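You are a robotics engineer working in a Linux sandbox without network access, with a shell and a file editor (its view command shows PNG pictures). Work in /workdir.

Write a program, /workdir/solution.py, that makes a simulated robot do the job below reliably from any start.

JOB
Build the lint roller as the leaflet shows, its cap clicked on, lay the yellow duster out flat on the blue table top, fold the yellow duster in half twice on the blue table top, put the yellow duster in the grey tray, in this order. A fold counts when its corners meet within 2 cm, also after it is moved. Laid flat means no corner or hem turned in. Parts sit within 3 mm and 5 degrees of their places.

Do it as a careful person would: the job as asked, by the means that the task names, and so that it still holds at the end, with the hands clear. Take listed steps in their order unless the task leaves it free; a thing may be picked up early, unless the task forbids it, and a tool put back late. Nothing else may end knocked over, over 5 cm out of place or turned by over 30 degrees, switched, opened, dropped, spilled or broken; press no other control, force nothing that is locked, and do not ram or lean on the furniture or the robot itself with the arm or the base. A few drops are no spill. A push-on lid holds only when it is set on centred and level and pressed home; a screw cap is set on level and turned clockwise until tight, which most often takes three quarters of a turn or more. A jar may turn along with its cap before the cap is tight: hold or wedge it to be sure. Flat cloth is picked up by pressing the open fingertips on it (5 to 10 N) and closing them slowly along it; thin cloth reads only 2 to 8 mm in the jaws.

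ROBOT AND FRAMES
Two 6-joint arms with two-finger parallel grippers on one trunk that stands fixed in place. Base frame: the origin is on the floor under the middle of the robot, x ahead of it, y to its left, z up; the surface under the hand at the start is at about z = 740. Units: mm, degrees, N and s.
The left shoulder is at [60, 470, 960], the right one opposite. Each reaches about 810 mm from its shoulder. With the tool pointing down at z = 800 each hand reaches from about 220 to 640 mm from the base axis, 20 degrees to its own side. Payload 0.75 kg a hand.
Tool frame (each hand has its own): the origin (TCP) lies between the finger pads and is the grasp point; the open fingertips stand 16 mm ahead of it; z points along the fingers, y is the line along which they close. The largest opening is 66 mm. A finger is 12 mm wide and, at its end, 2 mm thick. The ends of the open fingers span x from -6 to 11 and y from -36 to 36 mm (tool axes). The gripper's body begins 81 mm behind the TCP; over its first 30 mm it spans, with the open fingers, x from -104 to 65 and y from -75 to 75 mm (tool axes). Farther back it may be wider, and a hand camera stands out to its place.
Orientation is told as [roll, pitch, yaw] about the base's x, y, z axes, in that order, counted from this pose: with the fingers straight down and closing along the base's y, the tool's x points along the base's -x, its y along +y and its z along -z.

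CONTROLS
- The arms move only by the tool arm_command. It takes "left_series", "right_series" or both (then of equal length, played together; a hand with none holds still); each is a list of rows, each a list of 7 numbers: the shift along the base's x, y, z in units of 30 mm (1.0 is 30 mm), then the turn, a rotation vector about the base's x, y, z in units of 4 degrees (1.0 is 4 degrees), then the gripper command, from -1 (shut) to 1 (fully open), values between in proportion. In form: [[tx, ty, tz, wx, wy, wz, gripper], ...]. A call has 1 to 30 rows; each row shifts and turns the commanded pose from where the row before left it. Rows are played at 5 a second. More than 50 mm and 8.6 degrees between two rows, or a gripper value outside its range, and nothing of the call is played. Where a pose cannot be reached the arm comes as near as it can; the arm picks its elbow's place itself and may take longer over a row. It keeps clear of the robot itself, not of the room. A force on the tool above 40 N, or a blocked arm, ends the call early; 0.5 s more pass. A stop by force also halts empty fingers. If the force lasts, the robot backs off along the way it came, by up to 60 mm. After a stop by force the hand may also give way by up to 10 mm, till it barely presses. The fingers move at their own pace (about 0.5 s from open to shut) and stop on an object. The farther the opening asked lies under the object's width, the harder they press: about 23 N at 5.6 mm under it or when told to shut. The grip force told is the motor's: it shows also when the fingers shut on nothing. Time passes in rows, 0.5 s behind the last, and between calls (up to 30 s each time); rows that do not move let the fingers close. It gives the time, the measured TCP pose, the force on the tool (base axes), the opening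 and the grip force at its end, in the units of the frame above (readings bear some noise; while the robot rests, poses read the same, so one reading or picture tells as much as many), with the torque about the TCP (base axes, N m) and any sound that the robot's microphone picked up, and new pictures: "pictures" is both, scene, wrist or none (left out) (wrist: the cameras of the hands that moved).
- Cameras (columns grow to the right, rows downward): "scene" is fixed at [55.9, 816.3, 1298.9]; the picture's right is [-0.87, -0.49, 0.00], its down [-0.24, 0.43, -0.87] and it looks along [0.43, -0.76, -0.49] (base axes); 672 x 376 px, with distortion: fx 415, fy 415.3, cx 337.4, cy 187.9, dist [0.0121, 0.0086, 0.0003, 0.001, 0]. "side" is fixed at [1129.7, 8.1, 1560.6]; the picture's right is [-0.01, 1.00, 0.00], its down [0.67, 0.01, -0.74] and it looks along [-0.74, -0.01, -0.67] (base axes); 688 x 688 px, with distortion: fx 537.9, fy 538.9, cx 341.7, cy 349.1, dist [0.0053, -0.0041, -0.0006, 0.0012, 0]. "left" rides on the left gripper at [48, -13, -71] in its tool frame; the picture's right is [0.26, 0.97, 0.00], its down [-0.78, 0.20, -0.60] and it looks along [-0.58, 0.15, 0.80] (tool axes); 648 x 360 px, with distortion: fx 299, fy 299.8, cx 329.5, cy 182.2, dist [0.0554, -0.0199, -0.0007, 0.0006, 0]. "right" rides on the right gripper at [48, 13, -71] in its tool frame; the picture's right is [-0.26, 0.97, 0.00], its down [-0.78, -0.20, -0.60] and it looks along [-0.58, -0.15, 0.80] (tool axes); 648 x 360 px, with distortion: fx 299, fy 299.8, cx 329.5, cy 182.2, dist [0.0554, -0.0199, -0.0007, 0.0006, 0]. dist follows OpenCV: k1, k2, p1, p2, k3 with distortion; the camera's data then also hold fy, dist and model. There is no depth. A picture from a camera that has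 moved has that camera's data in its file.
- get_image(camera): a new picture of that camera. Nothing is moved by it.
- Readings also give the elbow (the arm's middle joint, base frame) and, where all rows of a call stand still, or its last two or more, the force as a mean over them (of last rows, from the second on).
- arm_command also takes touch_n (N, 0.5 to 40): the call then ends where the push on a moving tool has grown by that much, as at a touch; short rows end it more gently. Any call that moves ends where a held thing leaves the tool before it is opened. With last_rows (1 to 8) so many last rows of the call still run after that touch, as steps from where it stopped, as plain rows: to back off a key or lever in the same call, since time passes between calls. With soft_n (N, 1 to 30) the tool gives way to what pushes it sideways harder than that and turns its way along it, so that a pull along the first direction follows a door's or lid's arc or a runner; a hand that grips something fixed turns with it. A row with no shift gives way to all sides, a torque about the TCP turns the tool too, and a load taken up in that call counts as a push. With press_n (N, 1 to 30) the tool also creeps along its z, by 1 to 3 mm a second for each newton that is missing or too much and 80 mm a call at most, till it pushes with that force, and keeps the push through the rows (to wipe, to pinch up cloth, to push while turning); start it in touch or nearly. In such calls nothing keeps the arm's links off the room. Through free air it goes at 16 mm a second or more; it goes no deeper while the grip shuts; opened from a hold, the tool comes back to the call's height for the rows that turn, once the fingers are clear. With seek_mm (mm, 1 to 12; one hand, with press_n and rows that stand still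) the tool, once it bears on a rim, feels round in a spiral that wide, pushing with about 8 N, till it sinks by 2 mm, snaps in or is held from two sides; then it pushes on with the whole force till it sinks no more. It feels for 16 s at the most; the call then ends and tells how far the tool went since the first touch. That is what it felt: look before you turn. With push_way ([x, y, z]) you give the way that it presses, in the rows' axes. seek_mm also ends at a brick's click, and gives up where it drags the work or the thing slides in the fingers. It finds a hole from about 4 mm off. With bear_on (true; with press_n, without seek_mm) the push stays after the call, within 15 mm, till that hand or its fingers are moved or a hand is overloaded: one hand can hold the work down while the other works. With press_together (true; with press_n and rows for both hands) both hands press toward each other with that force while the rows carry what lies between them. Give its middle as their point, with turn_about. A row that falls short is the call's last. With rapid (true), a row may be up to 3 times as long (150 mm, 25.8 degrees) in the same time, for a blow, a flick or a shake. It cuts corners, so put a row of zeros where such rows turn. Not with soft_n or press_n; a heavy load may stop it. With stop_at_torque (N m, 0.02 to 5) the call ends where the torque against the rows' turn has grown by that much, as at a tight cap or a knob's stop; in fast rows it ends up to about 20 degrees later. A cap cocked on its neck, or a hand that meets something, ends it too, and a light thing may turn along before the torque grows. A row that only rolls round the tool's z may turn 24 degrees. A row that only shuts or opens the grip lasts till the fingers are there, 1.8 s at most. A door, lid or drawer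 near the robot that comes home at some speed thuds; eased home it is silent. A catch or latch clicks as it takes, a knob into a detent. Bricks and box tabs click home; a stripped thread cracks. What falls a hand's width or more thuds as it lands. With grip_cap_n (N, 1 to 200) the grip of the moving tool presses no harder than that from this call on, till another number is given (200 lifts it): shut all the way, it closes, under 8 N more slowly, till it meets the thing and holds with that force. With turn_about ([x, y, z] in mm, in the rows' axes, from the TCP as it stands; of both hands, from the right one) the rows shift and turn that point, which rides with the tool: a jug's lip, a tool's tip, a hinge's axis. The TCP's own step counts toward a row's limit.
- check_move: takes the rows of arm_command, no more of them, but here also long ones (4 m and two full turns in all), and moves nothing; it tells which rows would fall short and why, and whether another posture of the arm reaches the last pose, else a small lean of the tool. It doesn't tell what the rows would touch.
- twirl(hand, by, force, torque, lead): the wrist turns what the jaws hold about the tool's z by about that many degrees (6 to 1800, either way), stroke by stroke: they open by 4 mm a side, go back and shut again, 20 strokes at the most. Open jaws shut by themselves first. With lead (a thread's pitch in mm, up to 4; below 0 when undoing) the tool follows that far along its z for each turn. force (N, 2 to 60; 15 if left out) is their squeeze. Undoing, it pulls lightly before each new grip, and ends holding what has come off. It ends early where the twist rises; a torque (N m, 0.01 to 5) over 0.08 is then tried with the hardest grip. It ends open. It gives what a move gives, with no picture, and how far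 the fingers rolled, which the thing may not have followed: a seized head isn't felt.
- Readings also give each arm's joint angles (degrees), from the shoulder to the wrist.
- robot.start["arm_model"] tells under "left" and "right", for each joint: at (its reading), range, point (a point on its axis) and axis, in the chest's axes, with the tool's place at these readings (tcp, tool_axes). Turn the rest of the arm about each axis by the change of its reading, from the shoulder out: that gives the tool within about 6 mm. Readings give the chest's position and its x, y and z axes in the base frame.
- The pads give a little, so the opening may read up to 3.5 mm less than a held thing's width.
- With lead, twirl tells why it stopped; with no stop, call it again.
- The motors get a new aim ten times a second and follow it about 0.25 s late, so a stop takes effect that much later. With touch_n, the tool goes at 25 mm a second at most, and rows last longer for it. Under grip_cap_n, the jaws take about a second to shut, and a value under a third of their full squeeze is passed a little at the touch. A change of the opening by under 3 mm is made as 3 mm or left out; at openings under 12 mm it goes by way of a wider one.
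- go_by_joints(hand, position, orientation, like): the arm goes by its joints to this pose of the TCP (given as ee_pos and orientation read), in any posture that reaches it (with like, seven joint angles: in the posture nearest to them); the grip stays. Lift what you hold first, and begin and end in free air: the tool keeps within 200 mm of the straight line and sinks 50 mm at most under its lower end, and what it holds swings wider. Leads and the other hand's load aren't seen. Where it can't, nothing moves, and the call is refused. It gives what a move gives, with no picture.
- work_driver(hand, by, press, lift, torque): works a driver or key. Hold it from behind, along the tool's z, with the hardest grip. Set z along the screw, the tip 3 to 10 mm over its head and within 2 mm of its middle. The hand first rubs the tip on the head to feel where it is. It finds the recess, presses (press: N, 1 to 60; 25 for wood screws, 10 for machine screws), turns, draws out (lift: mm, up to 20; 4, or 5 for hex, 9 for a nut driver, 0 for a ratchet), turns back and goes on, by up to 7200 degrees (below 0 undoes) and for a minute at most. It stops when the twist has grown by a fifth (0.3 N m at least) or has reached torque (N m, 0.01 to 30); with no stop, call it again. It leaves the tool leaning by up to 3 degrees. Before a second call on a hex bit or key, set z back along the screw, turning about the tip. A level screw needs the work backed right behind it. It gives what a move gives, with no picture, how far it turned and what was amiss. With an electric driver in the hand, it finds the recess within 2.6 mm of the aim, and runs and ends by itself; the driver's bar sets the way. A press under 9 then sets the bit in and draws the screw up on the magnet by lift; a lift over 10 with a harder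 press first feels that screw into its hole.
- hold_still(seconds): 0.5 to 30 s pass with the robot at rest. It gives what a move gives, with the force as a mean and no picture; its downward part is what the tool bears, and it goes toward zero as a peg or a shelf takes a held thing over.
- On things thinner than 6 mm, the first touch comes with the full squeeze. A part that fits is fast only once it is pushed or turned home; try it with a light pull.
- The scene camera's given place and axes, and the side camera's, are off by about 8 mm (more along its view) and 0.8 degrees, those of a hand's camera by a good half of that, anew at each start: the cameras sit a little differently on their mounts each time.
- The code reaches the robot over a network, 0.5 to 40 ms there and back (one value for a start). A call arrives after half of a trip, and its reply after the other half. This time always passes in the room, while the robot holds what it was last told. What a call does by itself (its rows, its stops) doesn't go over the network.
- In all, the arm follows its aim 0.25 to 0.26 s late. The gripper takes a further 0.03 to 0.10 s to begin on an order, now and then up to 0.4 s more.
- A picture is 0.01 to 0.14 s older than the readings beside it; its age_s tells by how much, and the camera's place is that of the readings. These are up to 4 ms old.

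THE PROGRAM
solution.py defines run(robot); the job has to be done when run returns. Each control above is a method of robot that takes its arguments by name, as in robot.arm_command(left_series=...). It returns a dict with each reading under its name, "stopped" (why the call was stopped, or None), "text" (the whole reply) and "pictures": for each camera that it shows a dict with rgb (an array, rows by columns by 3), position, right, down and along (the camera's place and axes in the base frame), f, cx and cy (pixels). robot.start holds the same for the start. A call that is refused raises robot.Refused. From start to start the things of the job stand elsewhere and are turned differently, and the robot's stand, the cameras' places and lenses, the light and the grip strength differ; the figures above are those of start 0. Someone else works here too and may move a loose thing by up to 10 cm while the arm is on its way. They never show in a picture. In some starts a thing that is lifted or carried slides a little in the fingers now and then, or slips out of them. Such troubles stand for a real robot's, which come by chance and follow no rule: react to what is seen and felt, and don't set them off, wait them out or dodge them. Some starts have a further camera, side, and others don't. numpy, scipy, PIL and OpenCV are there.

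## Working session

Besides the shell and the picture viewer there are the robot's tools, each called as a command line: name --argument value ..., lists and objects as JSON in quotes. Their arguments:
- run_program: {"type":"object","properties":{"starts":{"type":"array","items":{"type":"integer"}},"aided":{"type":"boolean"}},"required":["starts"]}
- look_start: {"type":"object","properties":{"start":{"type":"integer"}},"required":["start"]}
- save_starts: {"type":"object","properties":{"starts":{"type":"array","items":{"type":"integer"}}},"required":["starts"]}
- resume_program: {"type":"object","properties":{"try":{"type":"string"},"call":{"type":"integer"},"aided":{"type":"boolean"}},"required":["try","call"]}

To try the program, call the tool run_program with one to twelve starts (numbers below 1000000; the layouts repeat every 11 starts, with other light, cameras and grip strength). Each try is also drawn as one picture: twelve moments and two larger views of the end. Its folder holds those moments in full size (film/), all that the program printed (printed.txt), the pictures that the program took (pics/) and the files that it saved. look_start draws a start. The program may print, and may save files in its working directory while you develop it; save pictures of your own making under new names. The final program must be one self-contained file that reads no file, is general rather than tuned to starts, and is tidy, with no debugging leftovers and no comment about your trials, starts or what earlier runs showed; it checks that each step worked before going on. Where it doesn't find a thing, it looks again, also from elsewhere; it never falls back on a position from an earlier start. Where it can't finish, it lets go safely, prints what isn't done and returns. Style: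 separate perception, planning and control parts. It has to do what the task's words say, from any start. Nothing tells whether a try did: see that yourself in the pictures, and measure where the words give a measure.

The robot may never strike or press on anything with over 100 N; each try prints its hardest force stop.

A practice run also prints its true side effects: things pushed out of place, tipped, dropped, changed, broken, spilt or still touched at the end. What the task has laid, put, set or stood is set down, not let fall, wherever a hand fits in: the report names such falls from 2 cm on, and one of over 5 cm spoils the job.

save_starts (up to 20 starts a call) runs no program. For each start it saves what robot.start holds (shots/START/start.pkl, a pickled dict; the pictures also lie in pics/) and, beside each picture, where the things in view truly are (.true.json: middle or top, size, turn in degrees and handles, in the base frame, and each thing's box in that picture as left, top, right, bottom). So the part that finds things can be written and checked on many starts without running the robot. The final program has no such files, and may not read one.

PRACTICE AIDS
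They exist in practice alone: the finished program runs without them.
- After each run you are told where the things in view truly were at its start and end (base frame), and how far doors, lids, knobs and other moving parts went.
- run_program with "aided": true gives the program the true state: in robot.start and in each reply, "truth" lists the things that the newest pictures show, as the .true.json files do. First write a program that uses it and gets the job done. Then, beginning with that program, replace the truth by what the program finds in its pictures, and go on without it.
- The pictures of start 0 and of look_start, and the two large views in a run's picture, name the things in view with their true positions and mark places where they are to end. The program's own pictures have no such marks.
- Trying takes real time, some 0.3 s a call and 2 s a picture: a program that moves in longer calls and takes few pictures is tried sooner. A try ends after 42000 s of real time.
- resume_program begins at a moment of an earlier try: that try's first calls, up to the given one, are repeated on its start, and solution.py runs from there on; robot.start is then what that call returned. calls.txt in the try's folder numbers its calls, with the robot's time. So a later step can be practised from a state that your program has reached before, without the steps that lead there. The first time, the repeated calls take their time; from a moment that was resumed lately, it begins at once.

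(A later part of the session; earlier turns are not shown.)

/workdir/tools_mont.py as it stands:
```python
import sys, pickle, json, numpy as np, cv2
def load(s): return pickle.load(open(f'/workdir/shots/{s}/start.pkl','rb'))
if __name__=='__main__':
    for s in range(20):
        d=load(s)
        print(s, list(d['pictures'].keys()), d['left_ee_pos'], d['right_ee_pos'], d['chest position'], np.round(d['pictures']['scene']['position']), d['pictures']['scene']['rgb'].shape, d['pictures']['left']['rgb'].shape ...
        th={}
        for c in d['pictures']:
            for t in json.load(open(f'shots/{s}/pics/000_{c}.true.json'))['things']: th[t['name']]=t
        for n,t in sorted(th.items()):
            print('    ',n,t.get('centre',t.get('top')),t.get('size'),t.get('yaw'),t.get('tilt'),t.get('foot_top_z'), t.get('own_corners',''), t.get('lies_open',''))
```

View /workdir/view/m.png

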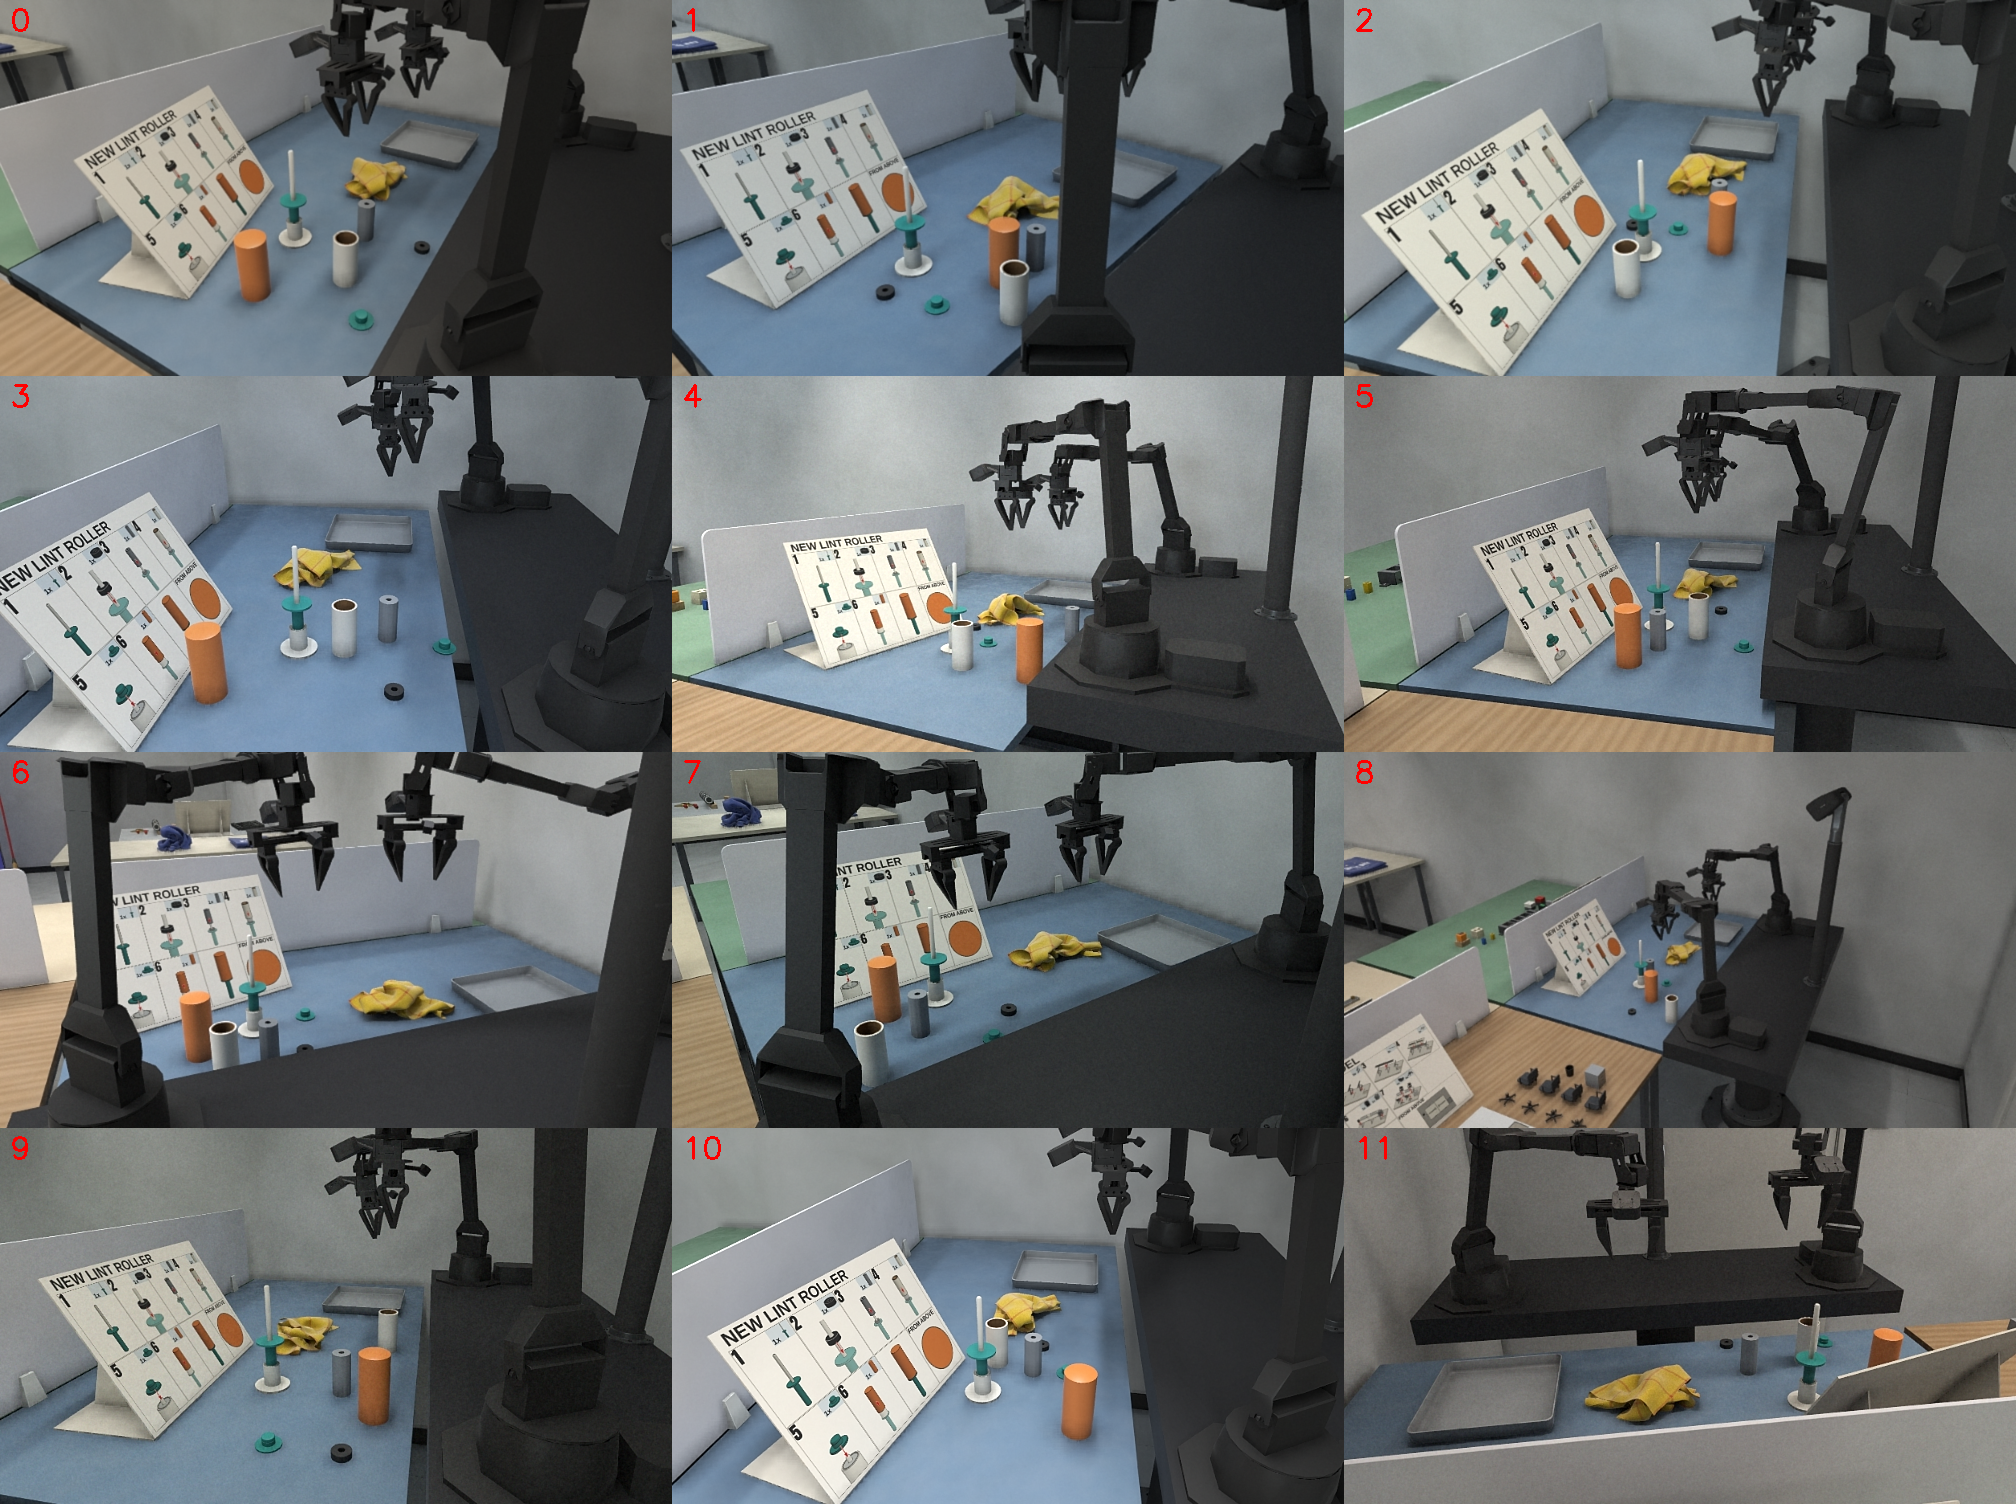

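View /workdir/view/a.png

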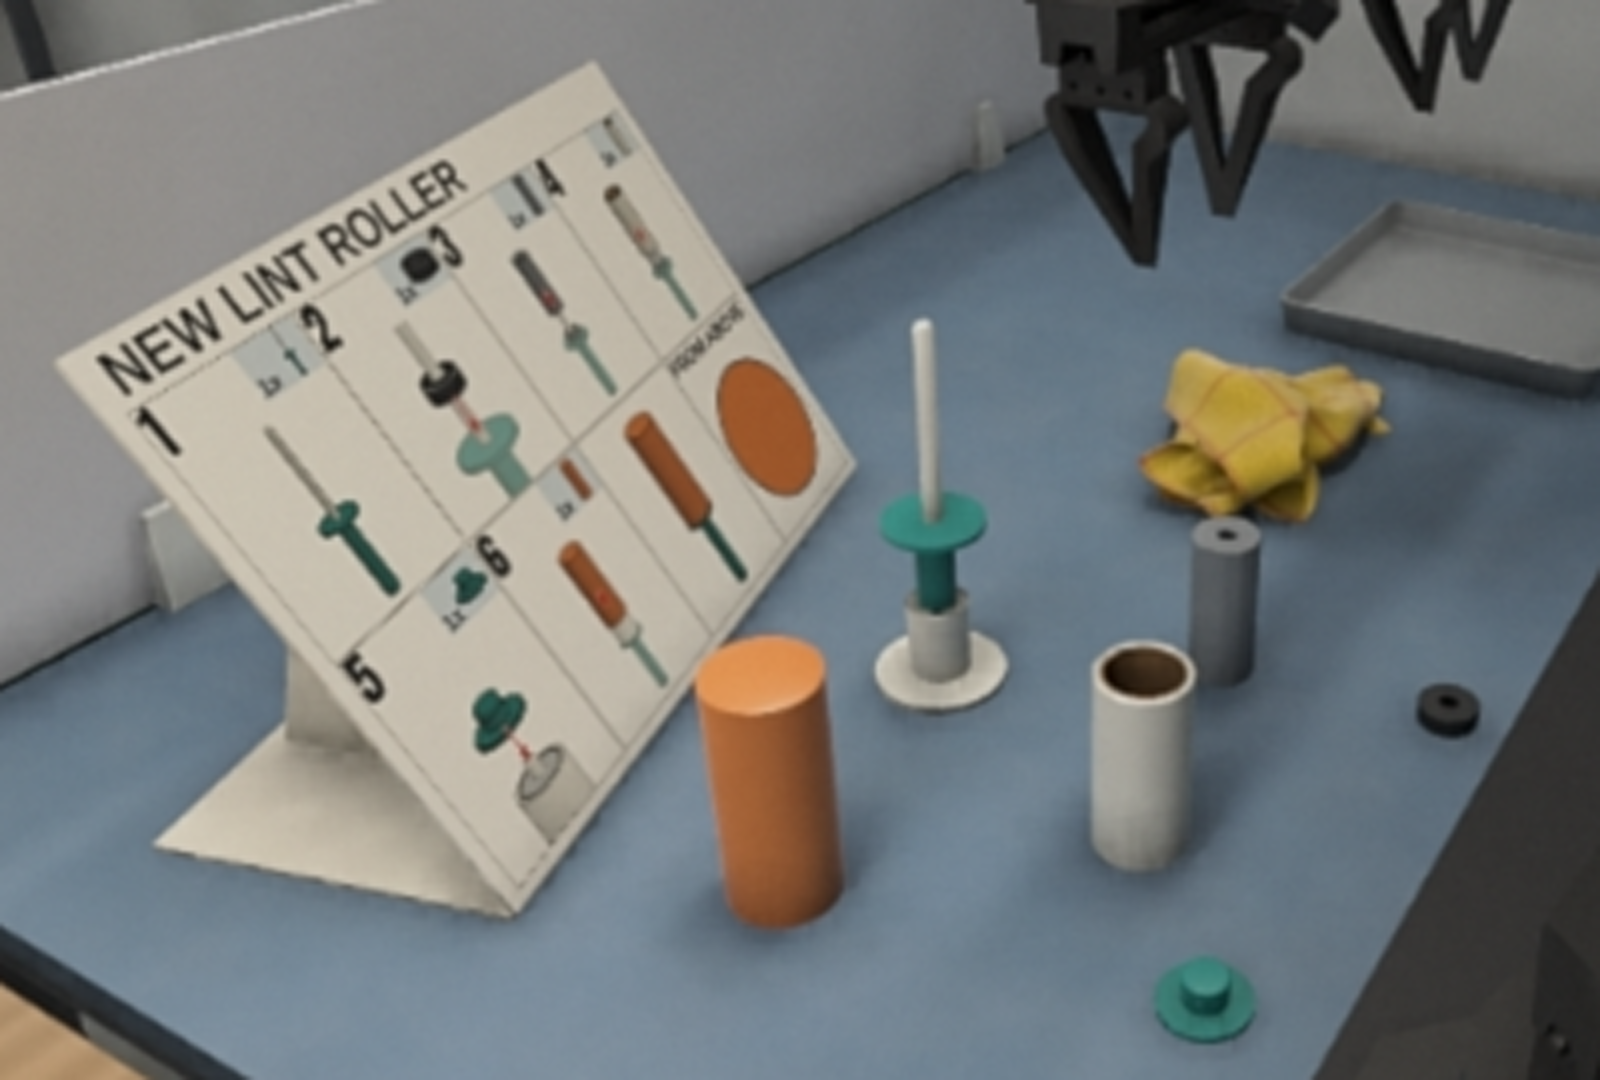

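```bash
cd /workdir; python3 tools_mont.py | grep -E '^[0-9]' ; python3 -c "
import pickle,cv2,numpy as np
from tools_mont import load
for cam in ['left','right']:
    ims=[]
    for s in range(12):
        im=load(s)['pictures'][cam]['rgb'].copy()
        cv2.putText(im,str(s),(10,30),0,1,(255,0,0),2)
        ims.append(im)
    m=np.vstack([np.hstack(ims[i*3:i*3+3]) for i in range(4)])
    cv2.imwrite(f'view/m_{cam}.png',m[...,::-1])
ims=[]
for s in range(20):
    p=load(s)['pictures']
    if 'side' in p:
        print(s,np.round(p['side']['position']),p['side']['rgb'].shape, p['left']['f'],p['left']['dist'], p['left']['cx'])
        im=cv2.resize(p['side']['rgb'],(500,500))
        cv2.putText(im,str(s),(10,30),0,1,(255,0,0),2)
        ims.append(im)
ims=ims[:12]
m=np.vstack([np.hstack(ims[i*4:i*4+4]) for i in range(3)])
cv2.imwrite(f'view/m_side.png',m[...,::-1])
"
```

```text
0 ['scene', 'right', 'left', 'side'] [347.0, 232.9, 1046.8] [342.4, -83.0, 1020.3] [0.0, 0.1, 960.0] [  56.  816. 1299.] (376, 672, 3) (360, 648, 3) 299.0
1 ['scene', 'right', 'left', 'side'] [307.1, 175.4, 1119.6] [338.2, -99.9, 1043.0] [0.0, -0.2, 960.1] [-112.  784. 1317.] (376, 672, 3) (360, 648, 3) 299.0
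2 ['scene', 'right', 'left', 'side'] [318.1, 155.4, 1062.3] [277.4, -81.3, 1082.4] [-0.1, 0.1, 960.0] [ 276.  944. 1347.] (376, 672, 3) (360, 648, 3) 299.0
3 ['scene', 'right', 'left', 'side'] [293.7, 199.3, 1120.8] [332.6, -117.9, 1021.4] [0.0, -0.0, 960.0] [ 316.  960. 1258.] (376, 672, 3) (360, 648, 3) 299.0
4 ['scene', 'right', 'left', 'side'] [364.8, 205.2, 1046.9] [339.5, -93.4, 1020.5] [0.1, 0.1, 959.8] [ -86. 1283. 1159.] (376, 672, 3) (360, 648, 3) 299.0
5 ['scene', 'right', 'left', 'side'] [333.5, 350.2, 1064.0] [349.7, -38.5, 1019.6] [0.0, 0.1, 960.0] [ 157. 1355. 1238.] (376, 672, 3) (360, 648, 3) 299.0
6 ['scene', 'right', 'left', 'side'] [314.9, 162.1, 1075.4] [282.0, -61.1, 1090.2] [0.0, -0.1, 960.1] [-498.  391. 1272.] (376, 672, 3) (360, 648, 3) 299.0
7 ['scene', 'right', 'left', 'side'] [330.4, 125.6, 1021.3] [321.0, -147.8, 1021.9] [0.0, -0.1, 959.8] [-360.  517. 1292.] (376, 672, 3) (360, 648, 3) 299.0
8 ['scene', 'right', 'left', 'side'] [366.6, 201.4, 1021.9] [275.9, -85.9, 1076.3] [-0.0, -0.2, 959.8] [-431. 1815. 1867.] (376, 672, 3) (360, 648, 3) 299.0
9 ['scene', 'right', 'left', 'side'] [265.7, 116.0, 1078.1] [326.0, -134.7, 1021.7] [-0.1, -0.0, 960.1] [ 192.  889. 1141.] (376, 672, 3) (360, 648, 3) 299.0
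10 ['scene', 'right', 'left', 'side'] [267.3, 111.6, 1069.0] [272.0, -97.9, 1085.6] [0.0, -0.2, 959.9] [ 312.  925. 1308.] (376, 672, 3) (360, 648, 3) 299.0
11 ['scene', 'right', 'left', 'side'] [340.6, 242.3, 1068.0] [337.6, -101.2, 1020.5] [-0.1, -0.0, 960.1] [1268. -145. 1312.] (376, 672, 3) (360, 648, 3) 299.0
12 ['scene', 'right', 'left', 'side'] [384.2, 254.5, 1022.4] [338.6, -97.6, 1020.5] [0.1, -0.0, 960.0] [ 114.  874. 1336.] (376, 672, 3) (360, 648, 3) 299.0
13 ['scene', 'right', 'left', 'side'] [353.4, 223.7, 1046.0] [269.1, -106.4, 1066.0] [0.0, -0.3, 959.9] [ -16. 1190. 1514.] (376, 672, 3) (360, 648, 3) 299.0
14 ['scene', 'right', 'left', 'side'] [316.6, 159.7, 1083.2] [346.8, -62.7, 1020.6] [-0.1, -0.0, 959.9] [ 758.  904. 1180.] (376, 672, 3) (360, 648, 3) 299.0
15 ['scene', 'right', 'left', 'side'] [288.4, 207.3, 1146.7] [336.6, -104.5, 1020.9] [-0.0, -0.0, 960.0] [ 198.  973. 1214.] (376, 672, 3) (360, 648, 3) 299.0
16 ['scene', 'right', 'left', 'side'] [433.9, 414.2, 1051.1] [286.8, -28.9, 1064.4] [0.1, -0.1, 960.0] [ 194. 1352. 1281.] (376, 672, 3) (360, 648, 3) 299.0
17 ['scene', 'right', 'left', 'side'] [313.4, 165.5, 1062.5] [277.8, -78.4, 1067.1] [-0.0, -0.2, 960.1] [-705.  610. 1494.] (376, 672, 3) (360, 648, 3) 299.0
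18 ['scene', 'right', 'left', 'side'] [336.9, 106.4, 1020.7] [320.0, -149.9, 1021.9] [0.0, 0.0, 960.0] [ 612.  814. 1158.] (376, 672, 3) (360, 648, 3) 299.0
19 ['scene', 'right', 'left', 'side'] [325.5, 138.6, 1021.9] [270.2, -102.7, 1061.1] [0.0, -0.1, 960.0] [ -12. 1117. 1446.] (376, 672, 3) (360, 648, 3) 299.0
0 [1130.    8. 1561.] (688, 688, 3) 299.0 [ 0.0554 -0.0199 -0.0007  0.0006  0.    ] 329.5
1 [-655.  935. 2006.] (688, 688, 3) 299.0 [ 0.0554 -0.0199 -0.0007  0.0006  0.    ] 329.5
2 [1095. -494. 1537.] (688, 688, 3) 299.0 [ 0.0554 -0.0199 -0.0007  0.0006  0.    ] 329.5
3 [ 839. 1066. 1662.] (688, 688, 3) 299.0 [ 0.0554 -0.0199 -0.0007  0.0006  0.    ] 329.5
4 [-420. -409. 1518.] (688, 688, 3) 299.0 [ 0.0554 -0.0199 -0.0007  0.0006  0.    ] 329.5
5 [-177. 1341. 2029.] (688, 688, 3) 299.0 [ 0.0554 -0.0199 -0.0007  0.0006  0.    ] 329.5
6 [ 845. -540. 1615.] (688, 688, 3) 299.0 [ 0.0554 -0.0199 -0.0007  0.0006  0.    ] 329.5
7 [1006. -662. 1457.] (688, 688, 3) 299.0 [ 0.0554 -0.0199 -0.0007  0.0006  0.    ] 329.5
8 [ 915. -454. 1676.] (688, 688, 3) 299.0 [ 0.0554 -0.0199 -0.0007  0.0006  0.    ] 329.5
9 [ 885.  896. 1689.] (688, 688, 3) 299.0 [ 0.0554 -0.0199 -0.0007  0.0006  0.    ] 329.5
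10 [ 162.  552. 1760.] (688, 688, 3) 299.0 [ 0.0554 -0.0199 -0.0007  0.0006  0.    ] 329.5
11 [  88. -452. 2183.] (688, 688, 3) 299.0 [ 0.0554 -0.0199 -0.0007  0.0006  0.    ] 329.5
12 [-720.  914. 1957.] (688, 688, 3) 299.0 [ 0.0554 -0.0199 -0.0007  0.0006  0.    ] 329.5
13 [1148.   80. 1663.] (688, 688, 3) 299.0 [ 0.0554 -0.0199 -0.0007  0.0006  0.    ] 329.5
14 [ 254.  810. 1552.] (688, 688, 3) 299.0 [ 0.0554 -0.0199 -0.0007  0.0006  0.    ] 329.5
15 [ 858.  543. 1641.] (688, 688, 3) 299.0 [ 0.0554 -0.0199 -0.0007  0.0006  0.    ] 329.5
16 [-224. -421. 1678.] (688, 688, 3) 299.0 [ 0.0554 -0.0199 -0.0007  0.0006  0.    ] 329.5
17 [  18. -573. 1716.] (688, 688, 3) 299.0 [ 0.0554 -0.0199 -0.0007  0.0006  0.    ] 329.5
18 [  10. -609. 1772.] (688, 688, 3) 299.0 [ 0.0554 -0.0199 -0.0007  0.0006  0.    ] 329.5
19 [ 750. -487. 1763.] (688, 688, 3) 299.0 [ 0.0554 -0.0199 -0.0007  0.0006  0.    ] 329.5
```

View /workdir/view/m_left.png

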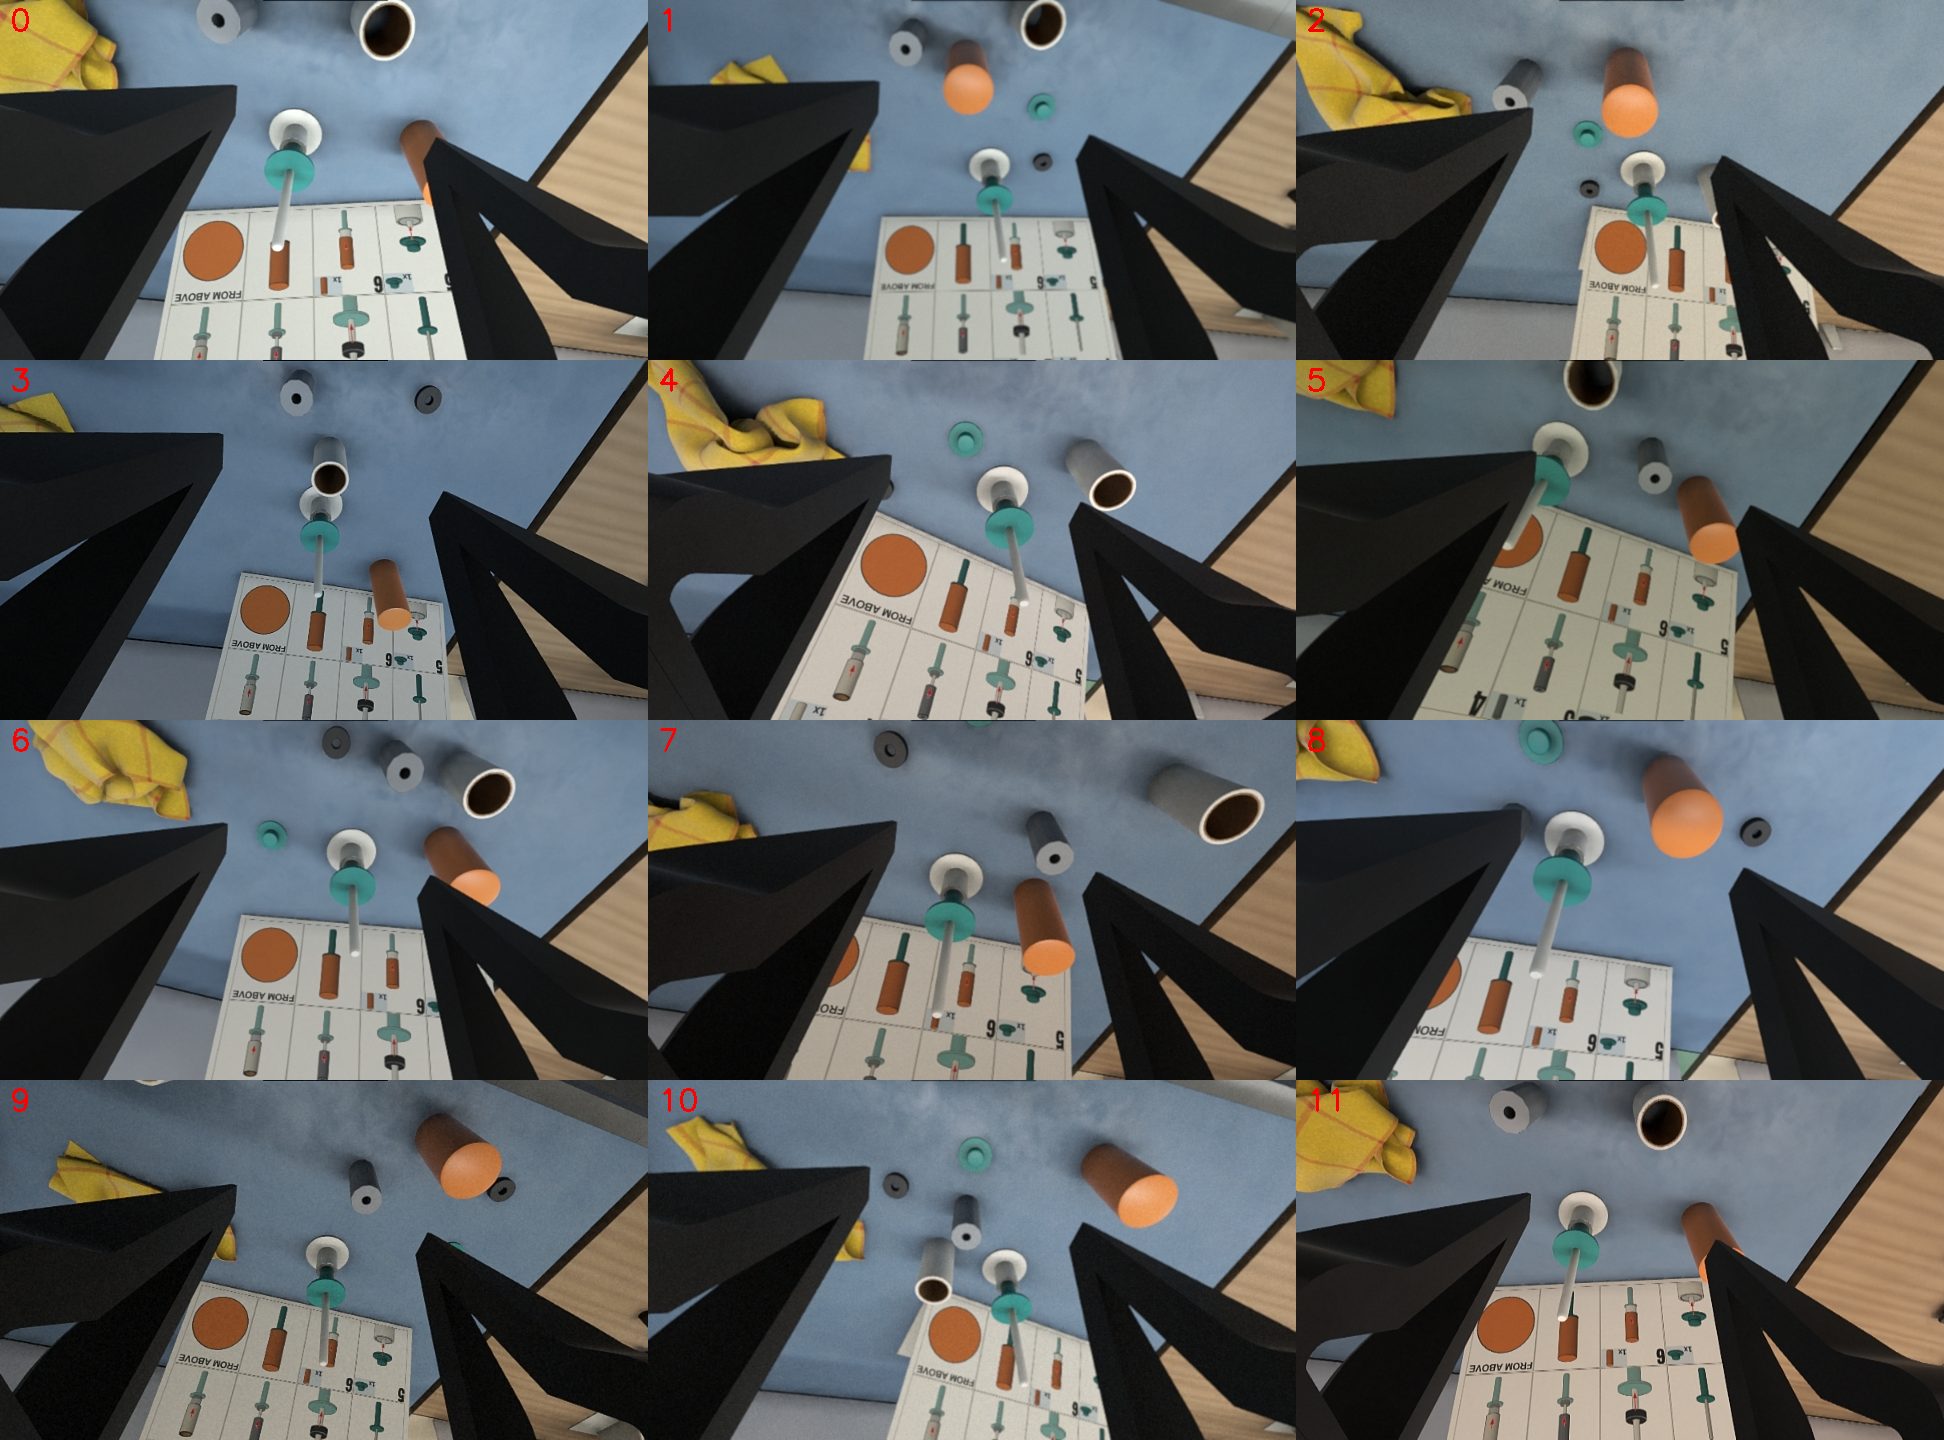

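View /workdir/view/m_side.png

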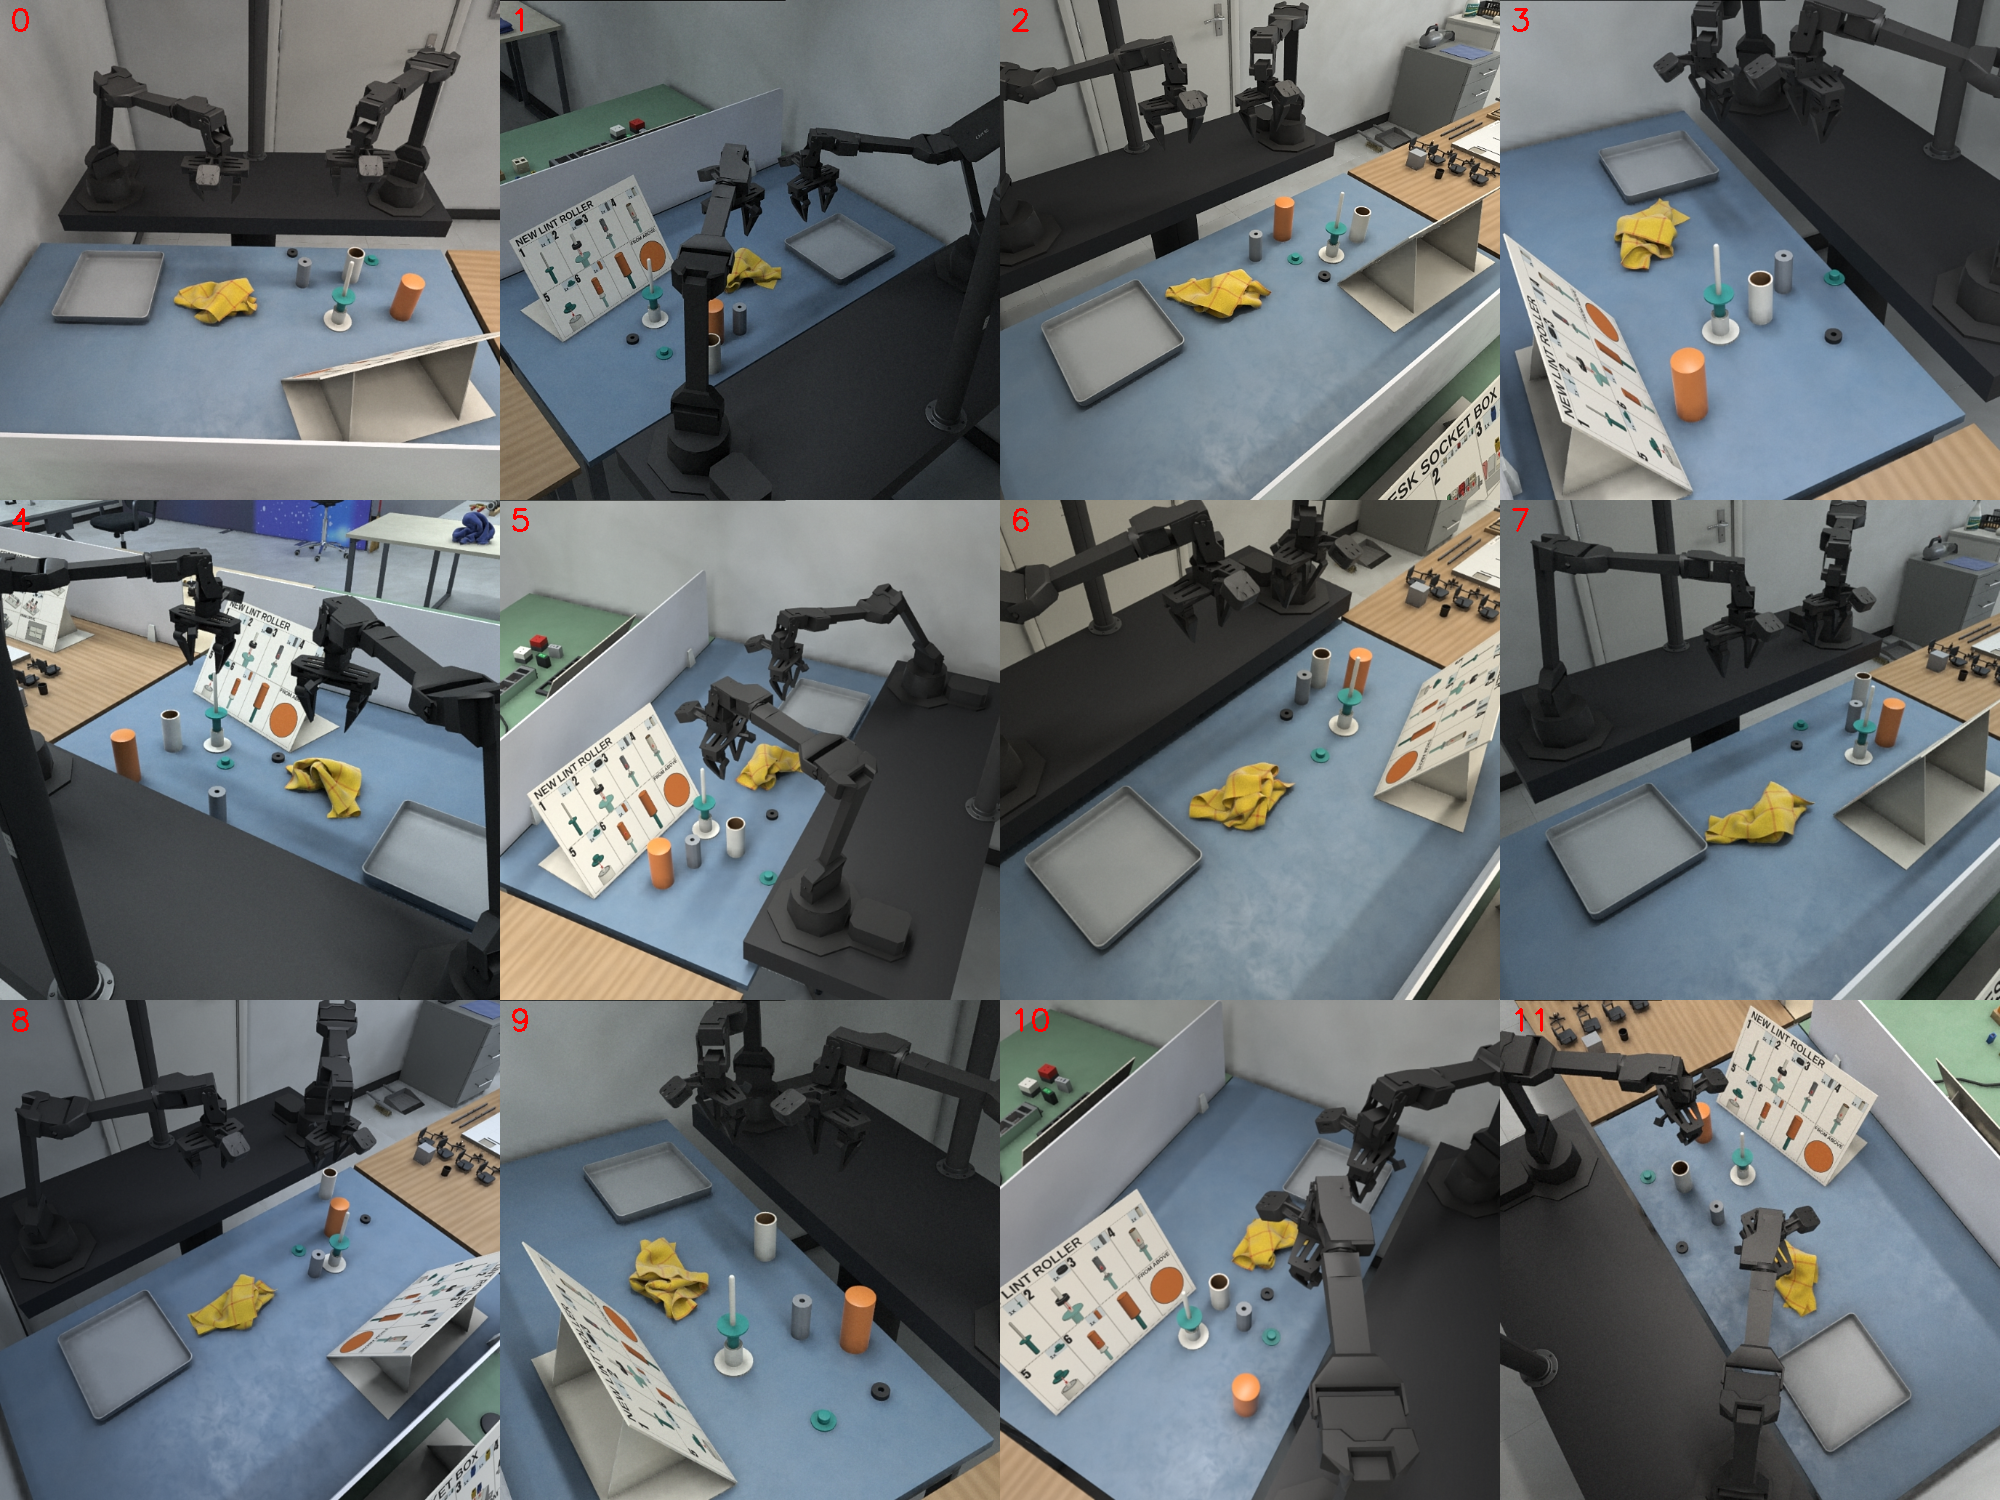

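```bash
cd /workdir; cat > solution.py <<'EOF'
import os, sys, time, pickle
import numpy as np
def run(robot):
    print(os.getcwd(), os.listdir('.'), sys.path, os.path.exists('/workdir/tools_mont.py'), __file__ if '__file__' in globals() else None, os.cpu_count())
    print([a for a in dir(robot) if not a.startswith('_')])
    def show(tag, r, h='left'):
        print(tag, r['time_s'], r[h+'_ee_pos'], r[h+'_orientation'], r[h+'_force'], r[h+'_grip_width'], r[h+'_finger_force'], r[h+'_joint angles'], r['stopped'])
    show('start', robot.start)
    print(robot.start.get('truth'))
    Z=[0,0,0,0,0,0,1]
    r=robot.arm_command(left_series=[Z]*2); show('zero',r); print(r['text']); print(r.keys())
    r=robot.arm_command(left_series=[Z]*2); show('zero',r)
    r=robot.arm_command(left_series=[[1,0,0,0,0,0,1]]); show('+30x',r)
    r=robot.arm_command(left_series=[Z]*2); show('zero',r)
    r=robot.arm_command(left_series=[[-1,0,0,0,0,0,1]]); show('-30x',r)
    r=robot.arm_command(left_series=[Z]*2); show('zero',r)
    for i in range(6):
        r=robot.arm_command(left_series=[[1/30,0,0,0,0,0,1]]); show('+1x',r)
    for i in range(6):
        r=robot.arm_command(left_series=[[0,1/30,0,0,0,0,1]]); show('+1y',r)
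    for i in range(6):
        r=robot.arm_command(left_series=[[0,-1/30,0,0,0,0,1]]); show('-1y',r)
    for i in range(6):
        r=robot.arm_command(left_series=[[0,0,1/30,0,0,0,1]]); show('+1z',r)
    for i in range(6):
        r=robot.arm_command(left_series=[[0,0,-1/30,0,0,0,1]]); show('-1z',r)
    r=robot.arm_command(left_series=[[0,0,1,0,0,0,1]]*2); show('+60z',r)
    r=robot.arm_command(left_series=[[0,0,0,0,-2,0,1]]*4, pictures='wrist'); show('pitch-32',r)
    print({k:(v if k!='rgb' else v.shape) for k,v in r['pictures']['left'].items()})
    print(r.get('truth'))
    for g in (0.5,0,-0.5,-1):
        r=robot.arm_command(left_series=[[0,0,0,0,0,0,g]]*2, right_series=[[0,0,0,0,0,0,g]]*2,pictures='wrist'); show('grip',r)
    r=robot.check_move(left_series=[[10,0,0,0,0,0,1]]*2); print(r)
    r=robot.get_image(camera='side'); print(r['text'], r.keys())
    r=robot.hold_still(seconds=1); print(r['text'])
    pickle.dump({'a':1},open('test.pkl','wb'))
EOF
```

```text
(no output)
```

run_program --starts '[0]' --aided true

```text
start 0: the program ran to its end; ended at 36 s after 45 calls; force stops 0; side effects: none; picture: runs/002_start0/film.png
truly, at the start (base frame, mm): roller drum middle [359.0, 143.0, 784.0], turned 127.0 degrees; bearing ring middle [234.0, 122.0, 746.0], turned 3.0 degrees; fresh lint roll middle [332.0, 284.0, 790.0], turned -126.0 degrees; roller cover middle [460.0, 396.0, 802.0], turned -13.0 degrees; roller end cap middle [259.0, 361.0, 749.0], turned 2.0 degrees; yellow duster middle [444.0, -84.0, 762.0], its own corners [[485.0, 10.0, 771.0], [437.0, -81.0, 741.0], [375.0, -159.0, 743.0], [514.0, -82.0, 759.0]], 18% lying open; blue table top top [560.0, -45.0, 740.0], turned -90.0 degrees; tray top [390.0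, -390.0, 744.0], turned -90.0 degrees; lint roller handle middle [490.0, 225.0, 849.0], turned -90.0 degrees; grey tray middle [390.0, -390.0, 755.0], turned -90.0 degrees; leaflet middle [701.0, 298.0, 873.0], turned -74.0 degrees
truly, at the end (base frame, mm): roller drum middle [359.0, 143.0, 784.0], turned 127.0 degrees; bearing ring middle [234.0, 122.0, 746.0], turned 3.0 degrees; fresh lint roll middle [332.0, 284.0, 790.0], turned -126.0 degrees; roller cover middle [460.0, 396.0, 802.0], turned -13.0 degrees; roller end cap middle [259.0, 361.0, 749.0], turned 2.0 degrees; yellow duster middle [444.0, -84.0, 762.0], its own corners [[485.0, 10.0, 771.0], [437.0, -81.0, 741.0], [375.0, -159.0, 743.0], [514.0, -82.0, 759.0]], 18% lying open; blue table top top [560.0, -45.0, 740.0], turned -90.0 degrees; tray top [390.0, -390.0, 744.0], turned -90.0 degrees; lint roller handle middle [490.0, 225.0, 849.0], turned -90.0 degrees; grey tray middle [390.0, -390.0, 755.0], turned -90.0 degrees; leaflet middle [701.0, 298.0, 873.0], turned -74.0 degrees
from here)', 'truth': [{'name': 'roller drum', 'centre': [359.0, 143.0, 784.0], 'size': [37.0, 35.0, 88.0], 'yaw': 127.0, 'tilt': 0, 'foot_top_z': [740.0, 828.0]}, {'name': 'bearing ring', 'centre': [234.0, 122.0, 746.0], 'size': [33.0, 31.0, 12.0], 'yaw': 3.0, 'tilt': 0, 'foot_top_z': [740.0, 752.0]}, {'name': 'fresh lint roll', 'centre': [332.0, 284.0, 790.0], 'size': [47.0, 47.0, 100.0], 'yaw': -126.0, 'tilt': 0, 'foot_top_z': [740.0, 840.0]}, {'name': 'roller cover', 'centre': [460.0, 396.0, 802.0], 'size': [55.0, 55.0, 125.0], 'yaw': -13.0, 'tilt': 0, 'foot_top_z': [740.0, 865.0]}, {'name': 'roller end cap', 'centre': [259.0, 361.0, 749.0], 'size': [44.0, 42.0, 18.0], 'yaw': 2.0, 'tilt': 0, 'foot_top_z': [740.0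, 758.0]}, {'name': 'yellow duster', 'centre': [444.0, -84.0, 762.0], 'corners': [[485.0, 10.0, 771.0], [379.0, -18.0, 742.0], [399.0, -205.0, 741.0], [444.0, -209.0, 741.0]], 'top_z': 802.0, 'own_corners': [[485.0, 10.0, 771.0], [437.0, -81.0, 741.0], [375.0, -159.0, 743.0], [514.0, -82.0, 759.0]], 'lies_open': 0.18}, {'name': 'blue table top', 'top': [560.0, -45.0, 740.0], 'size': [1250.0, 700.0], 'yaw': -90.0}, {'name': 'tray', 'top': [390.0, -390.0, 744.0], 'size': [238.0, 238.0], 'yaw': -90.0}, {'name': 'lint roller handle', 'centre': [490.0, 225.0, 849.0], 'size': [56.0, 56.0, 207.0], 'yaw': -90.0, 'tilt': 0, 'foot_top_z': [746.0, 953.0]}, {'name': 'grey tray', 'centre': [390.0, -390.0, 755.0], 'size': [250.0, 250.0, 30.0], 'yaw': -90.0, 'tilt': 0, 'foot_top_z': [740.0, 770.0]}, {'name': 'leaflet', 'centre': [701.0, 298.0, 873.0], 'size': [420.0, 193.0, 265.0], 'yaw': -74.0, 'tilt': 0, 'foot_top_z': [740.0, 1005.0]}], 'pictures': {}}
taken dict_keys(['stopped', 'text', 'taken', 'truth', 'pictures'])
time_s: 35.7
left_ee_pos: [355.0, 231.4, 1104.3]
left_orientation: [1.3, -30.8, -0.7]
left_force: [1.9, -1.2, 2.2]
left_mean force: [2.23, -2.0, 1.33]
left_ft_torque: [0.04, 0.13, -0.02]
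left_grip_width: 0.0
left_finger_force: 18.1
left_joint angles: [51.4, -9.5, 0.0, 97.5, -25.2, 73.9, 54.2]
left_elbow: [65.9, 462.9, 1265.9]
right_ee_pos: [342.0, -83.1, 1020.6]
right_orientation: [-1.3, 0.8, 0.3]
right_force: [-1.8, -2.4, -1.3]
right_mean force: [-2.21, -3.18, -1.06]
right_ft_torque: [-0.01, 0.09, 0.03]
right_grip_width: 0.0
right_finger_force: 18.2
right_joint angles: [53.9, 25.8, 0.0, 61.1, -0.1, 94.6, 53.5]
right_elbow: [168.0, -321.0, 1204.1]
chest position: [0.0, 0.1, 960.0]
chest axes: [[1.0, 0.0, 0.0], [0.0, 1.0, 0.0], [0.0, 0.0, 1.0]]
```

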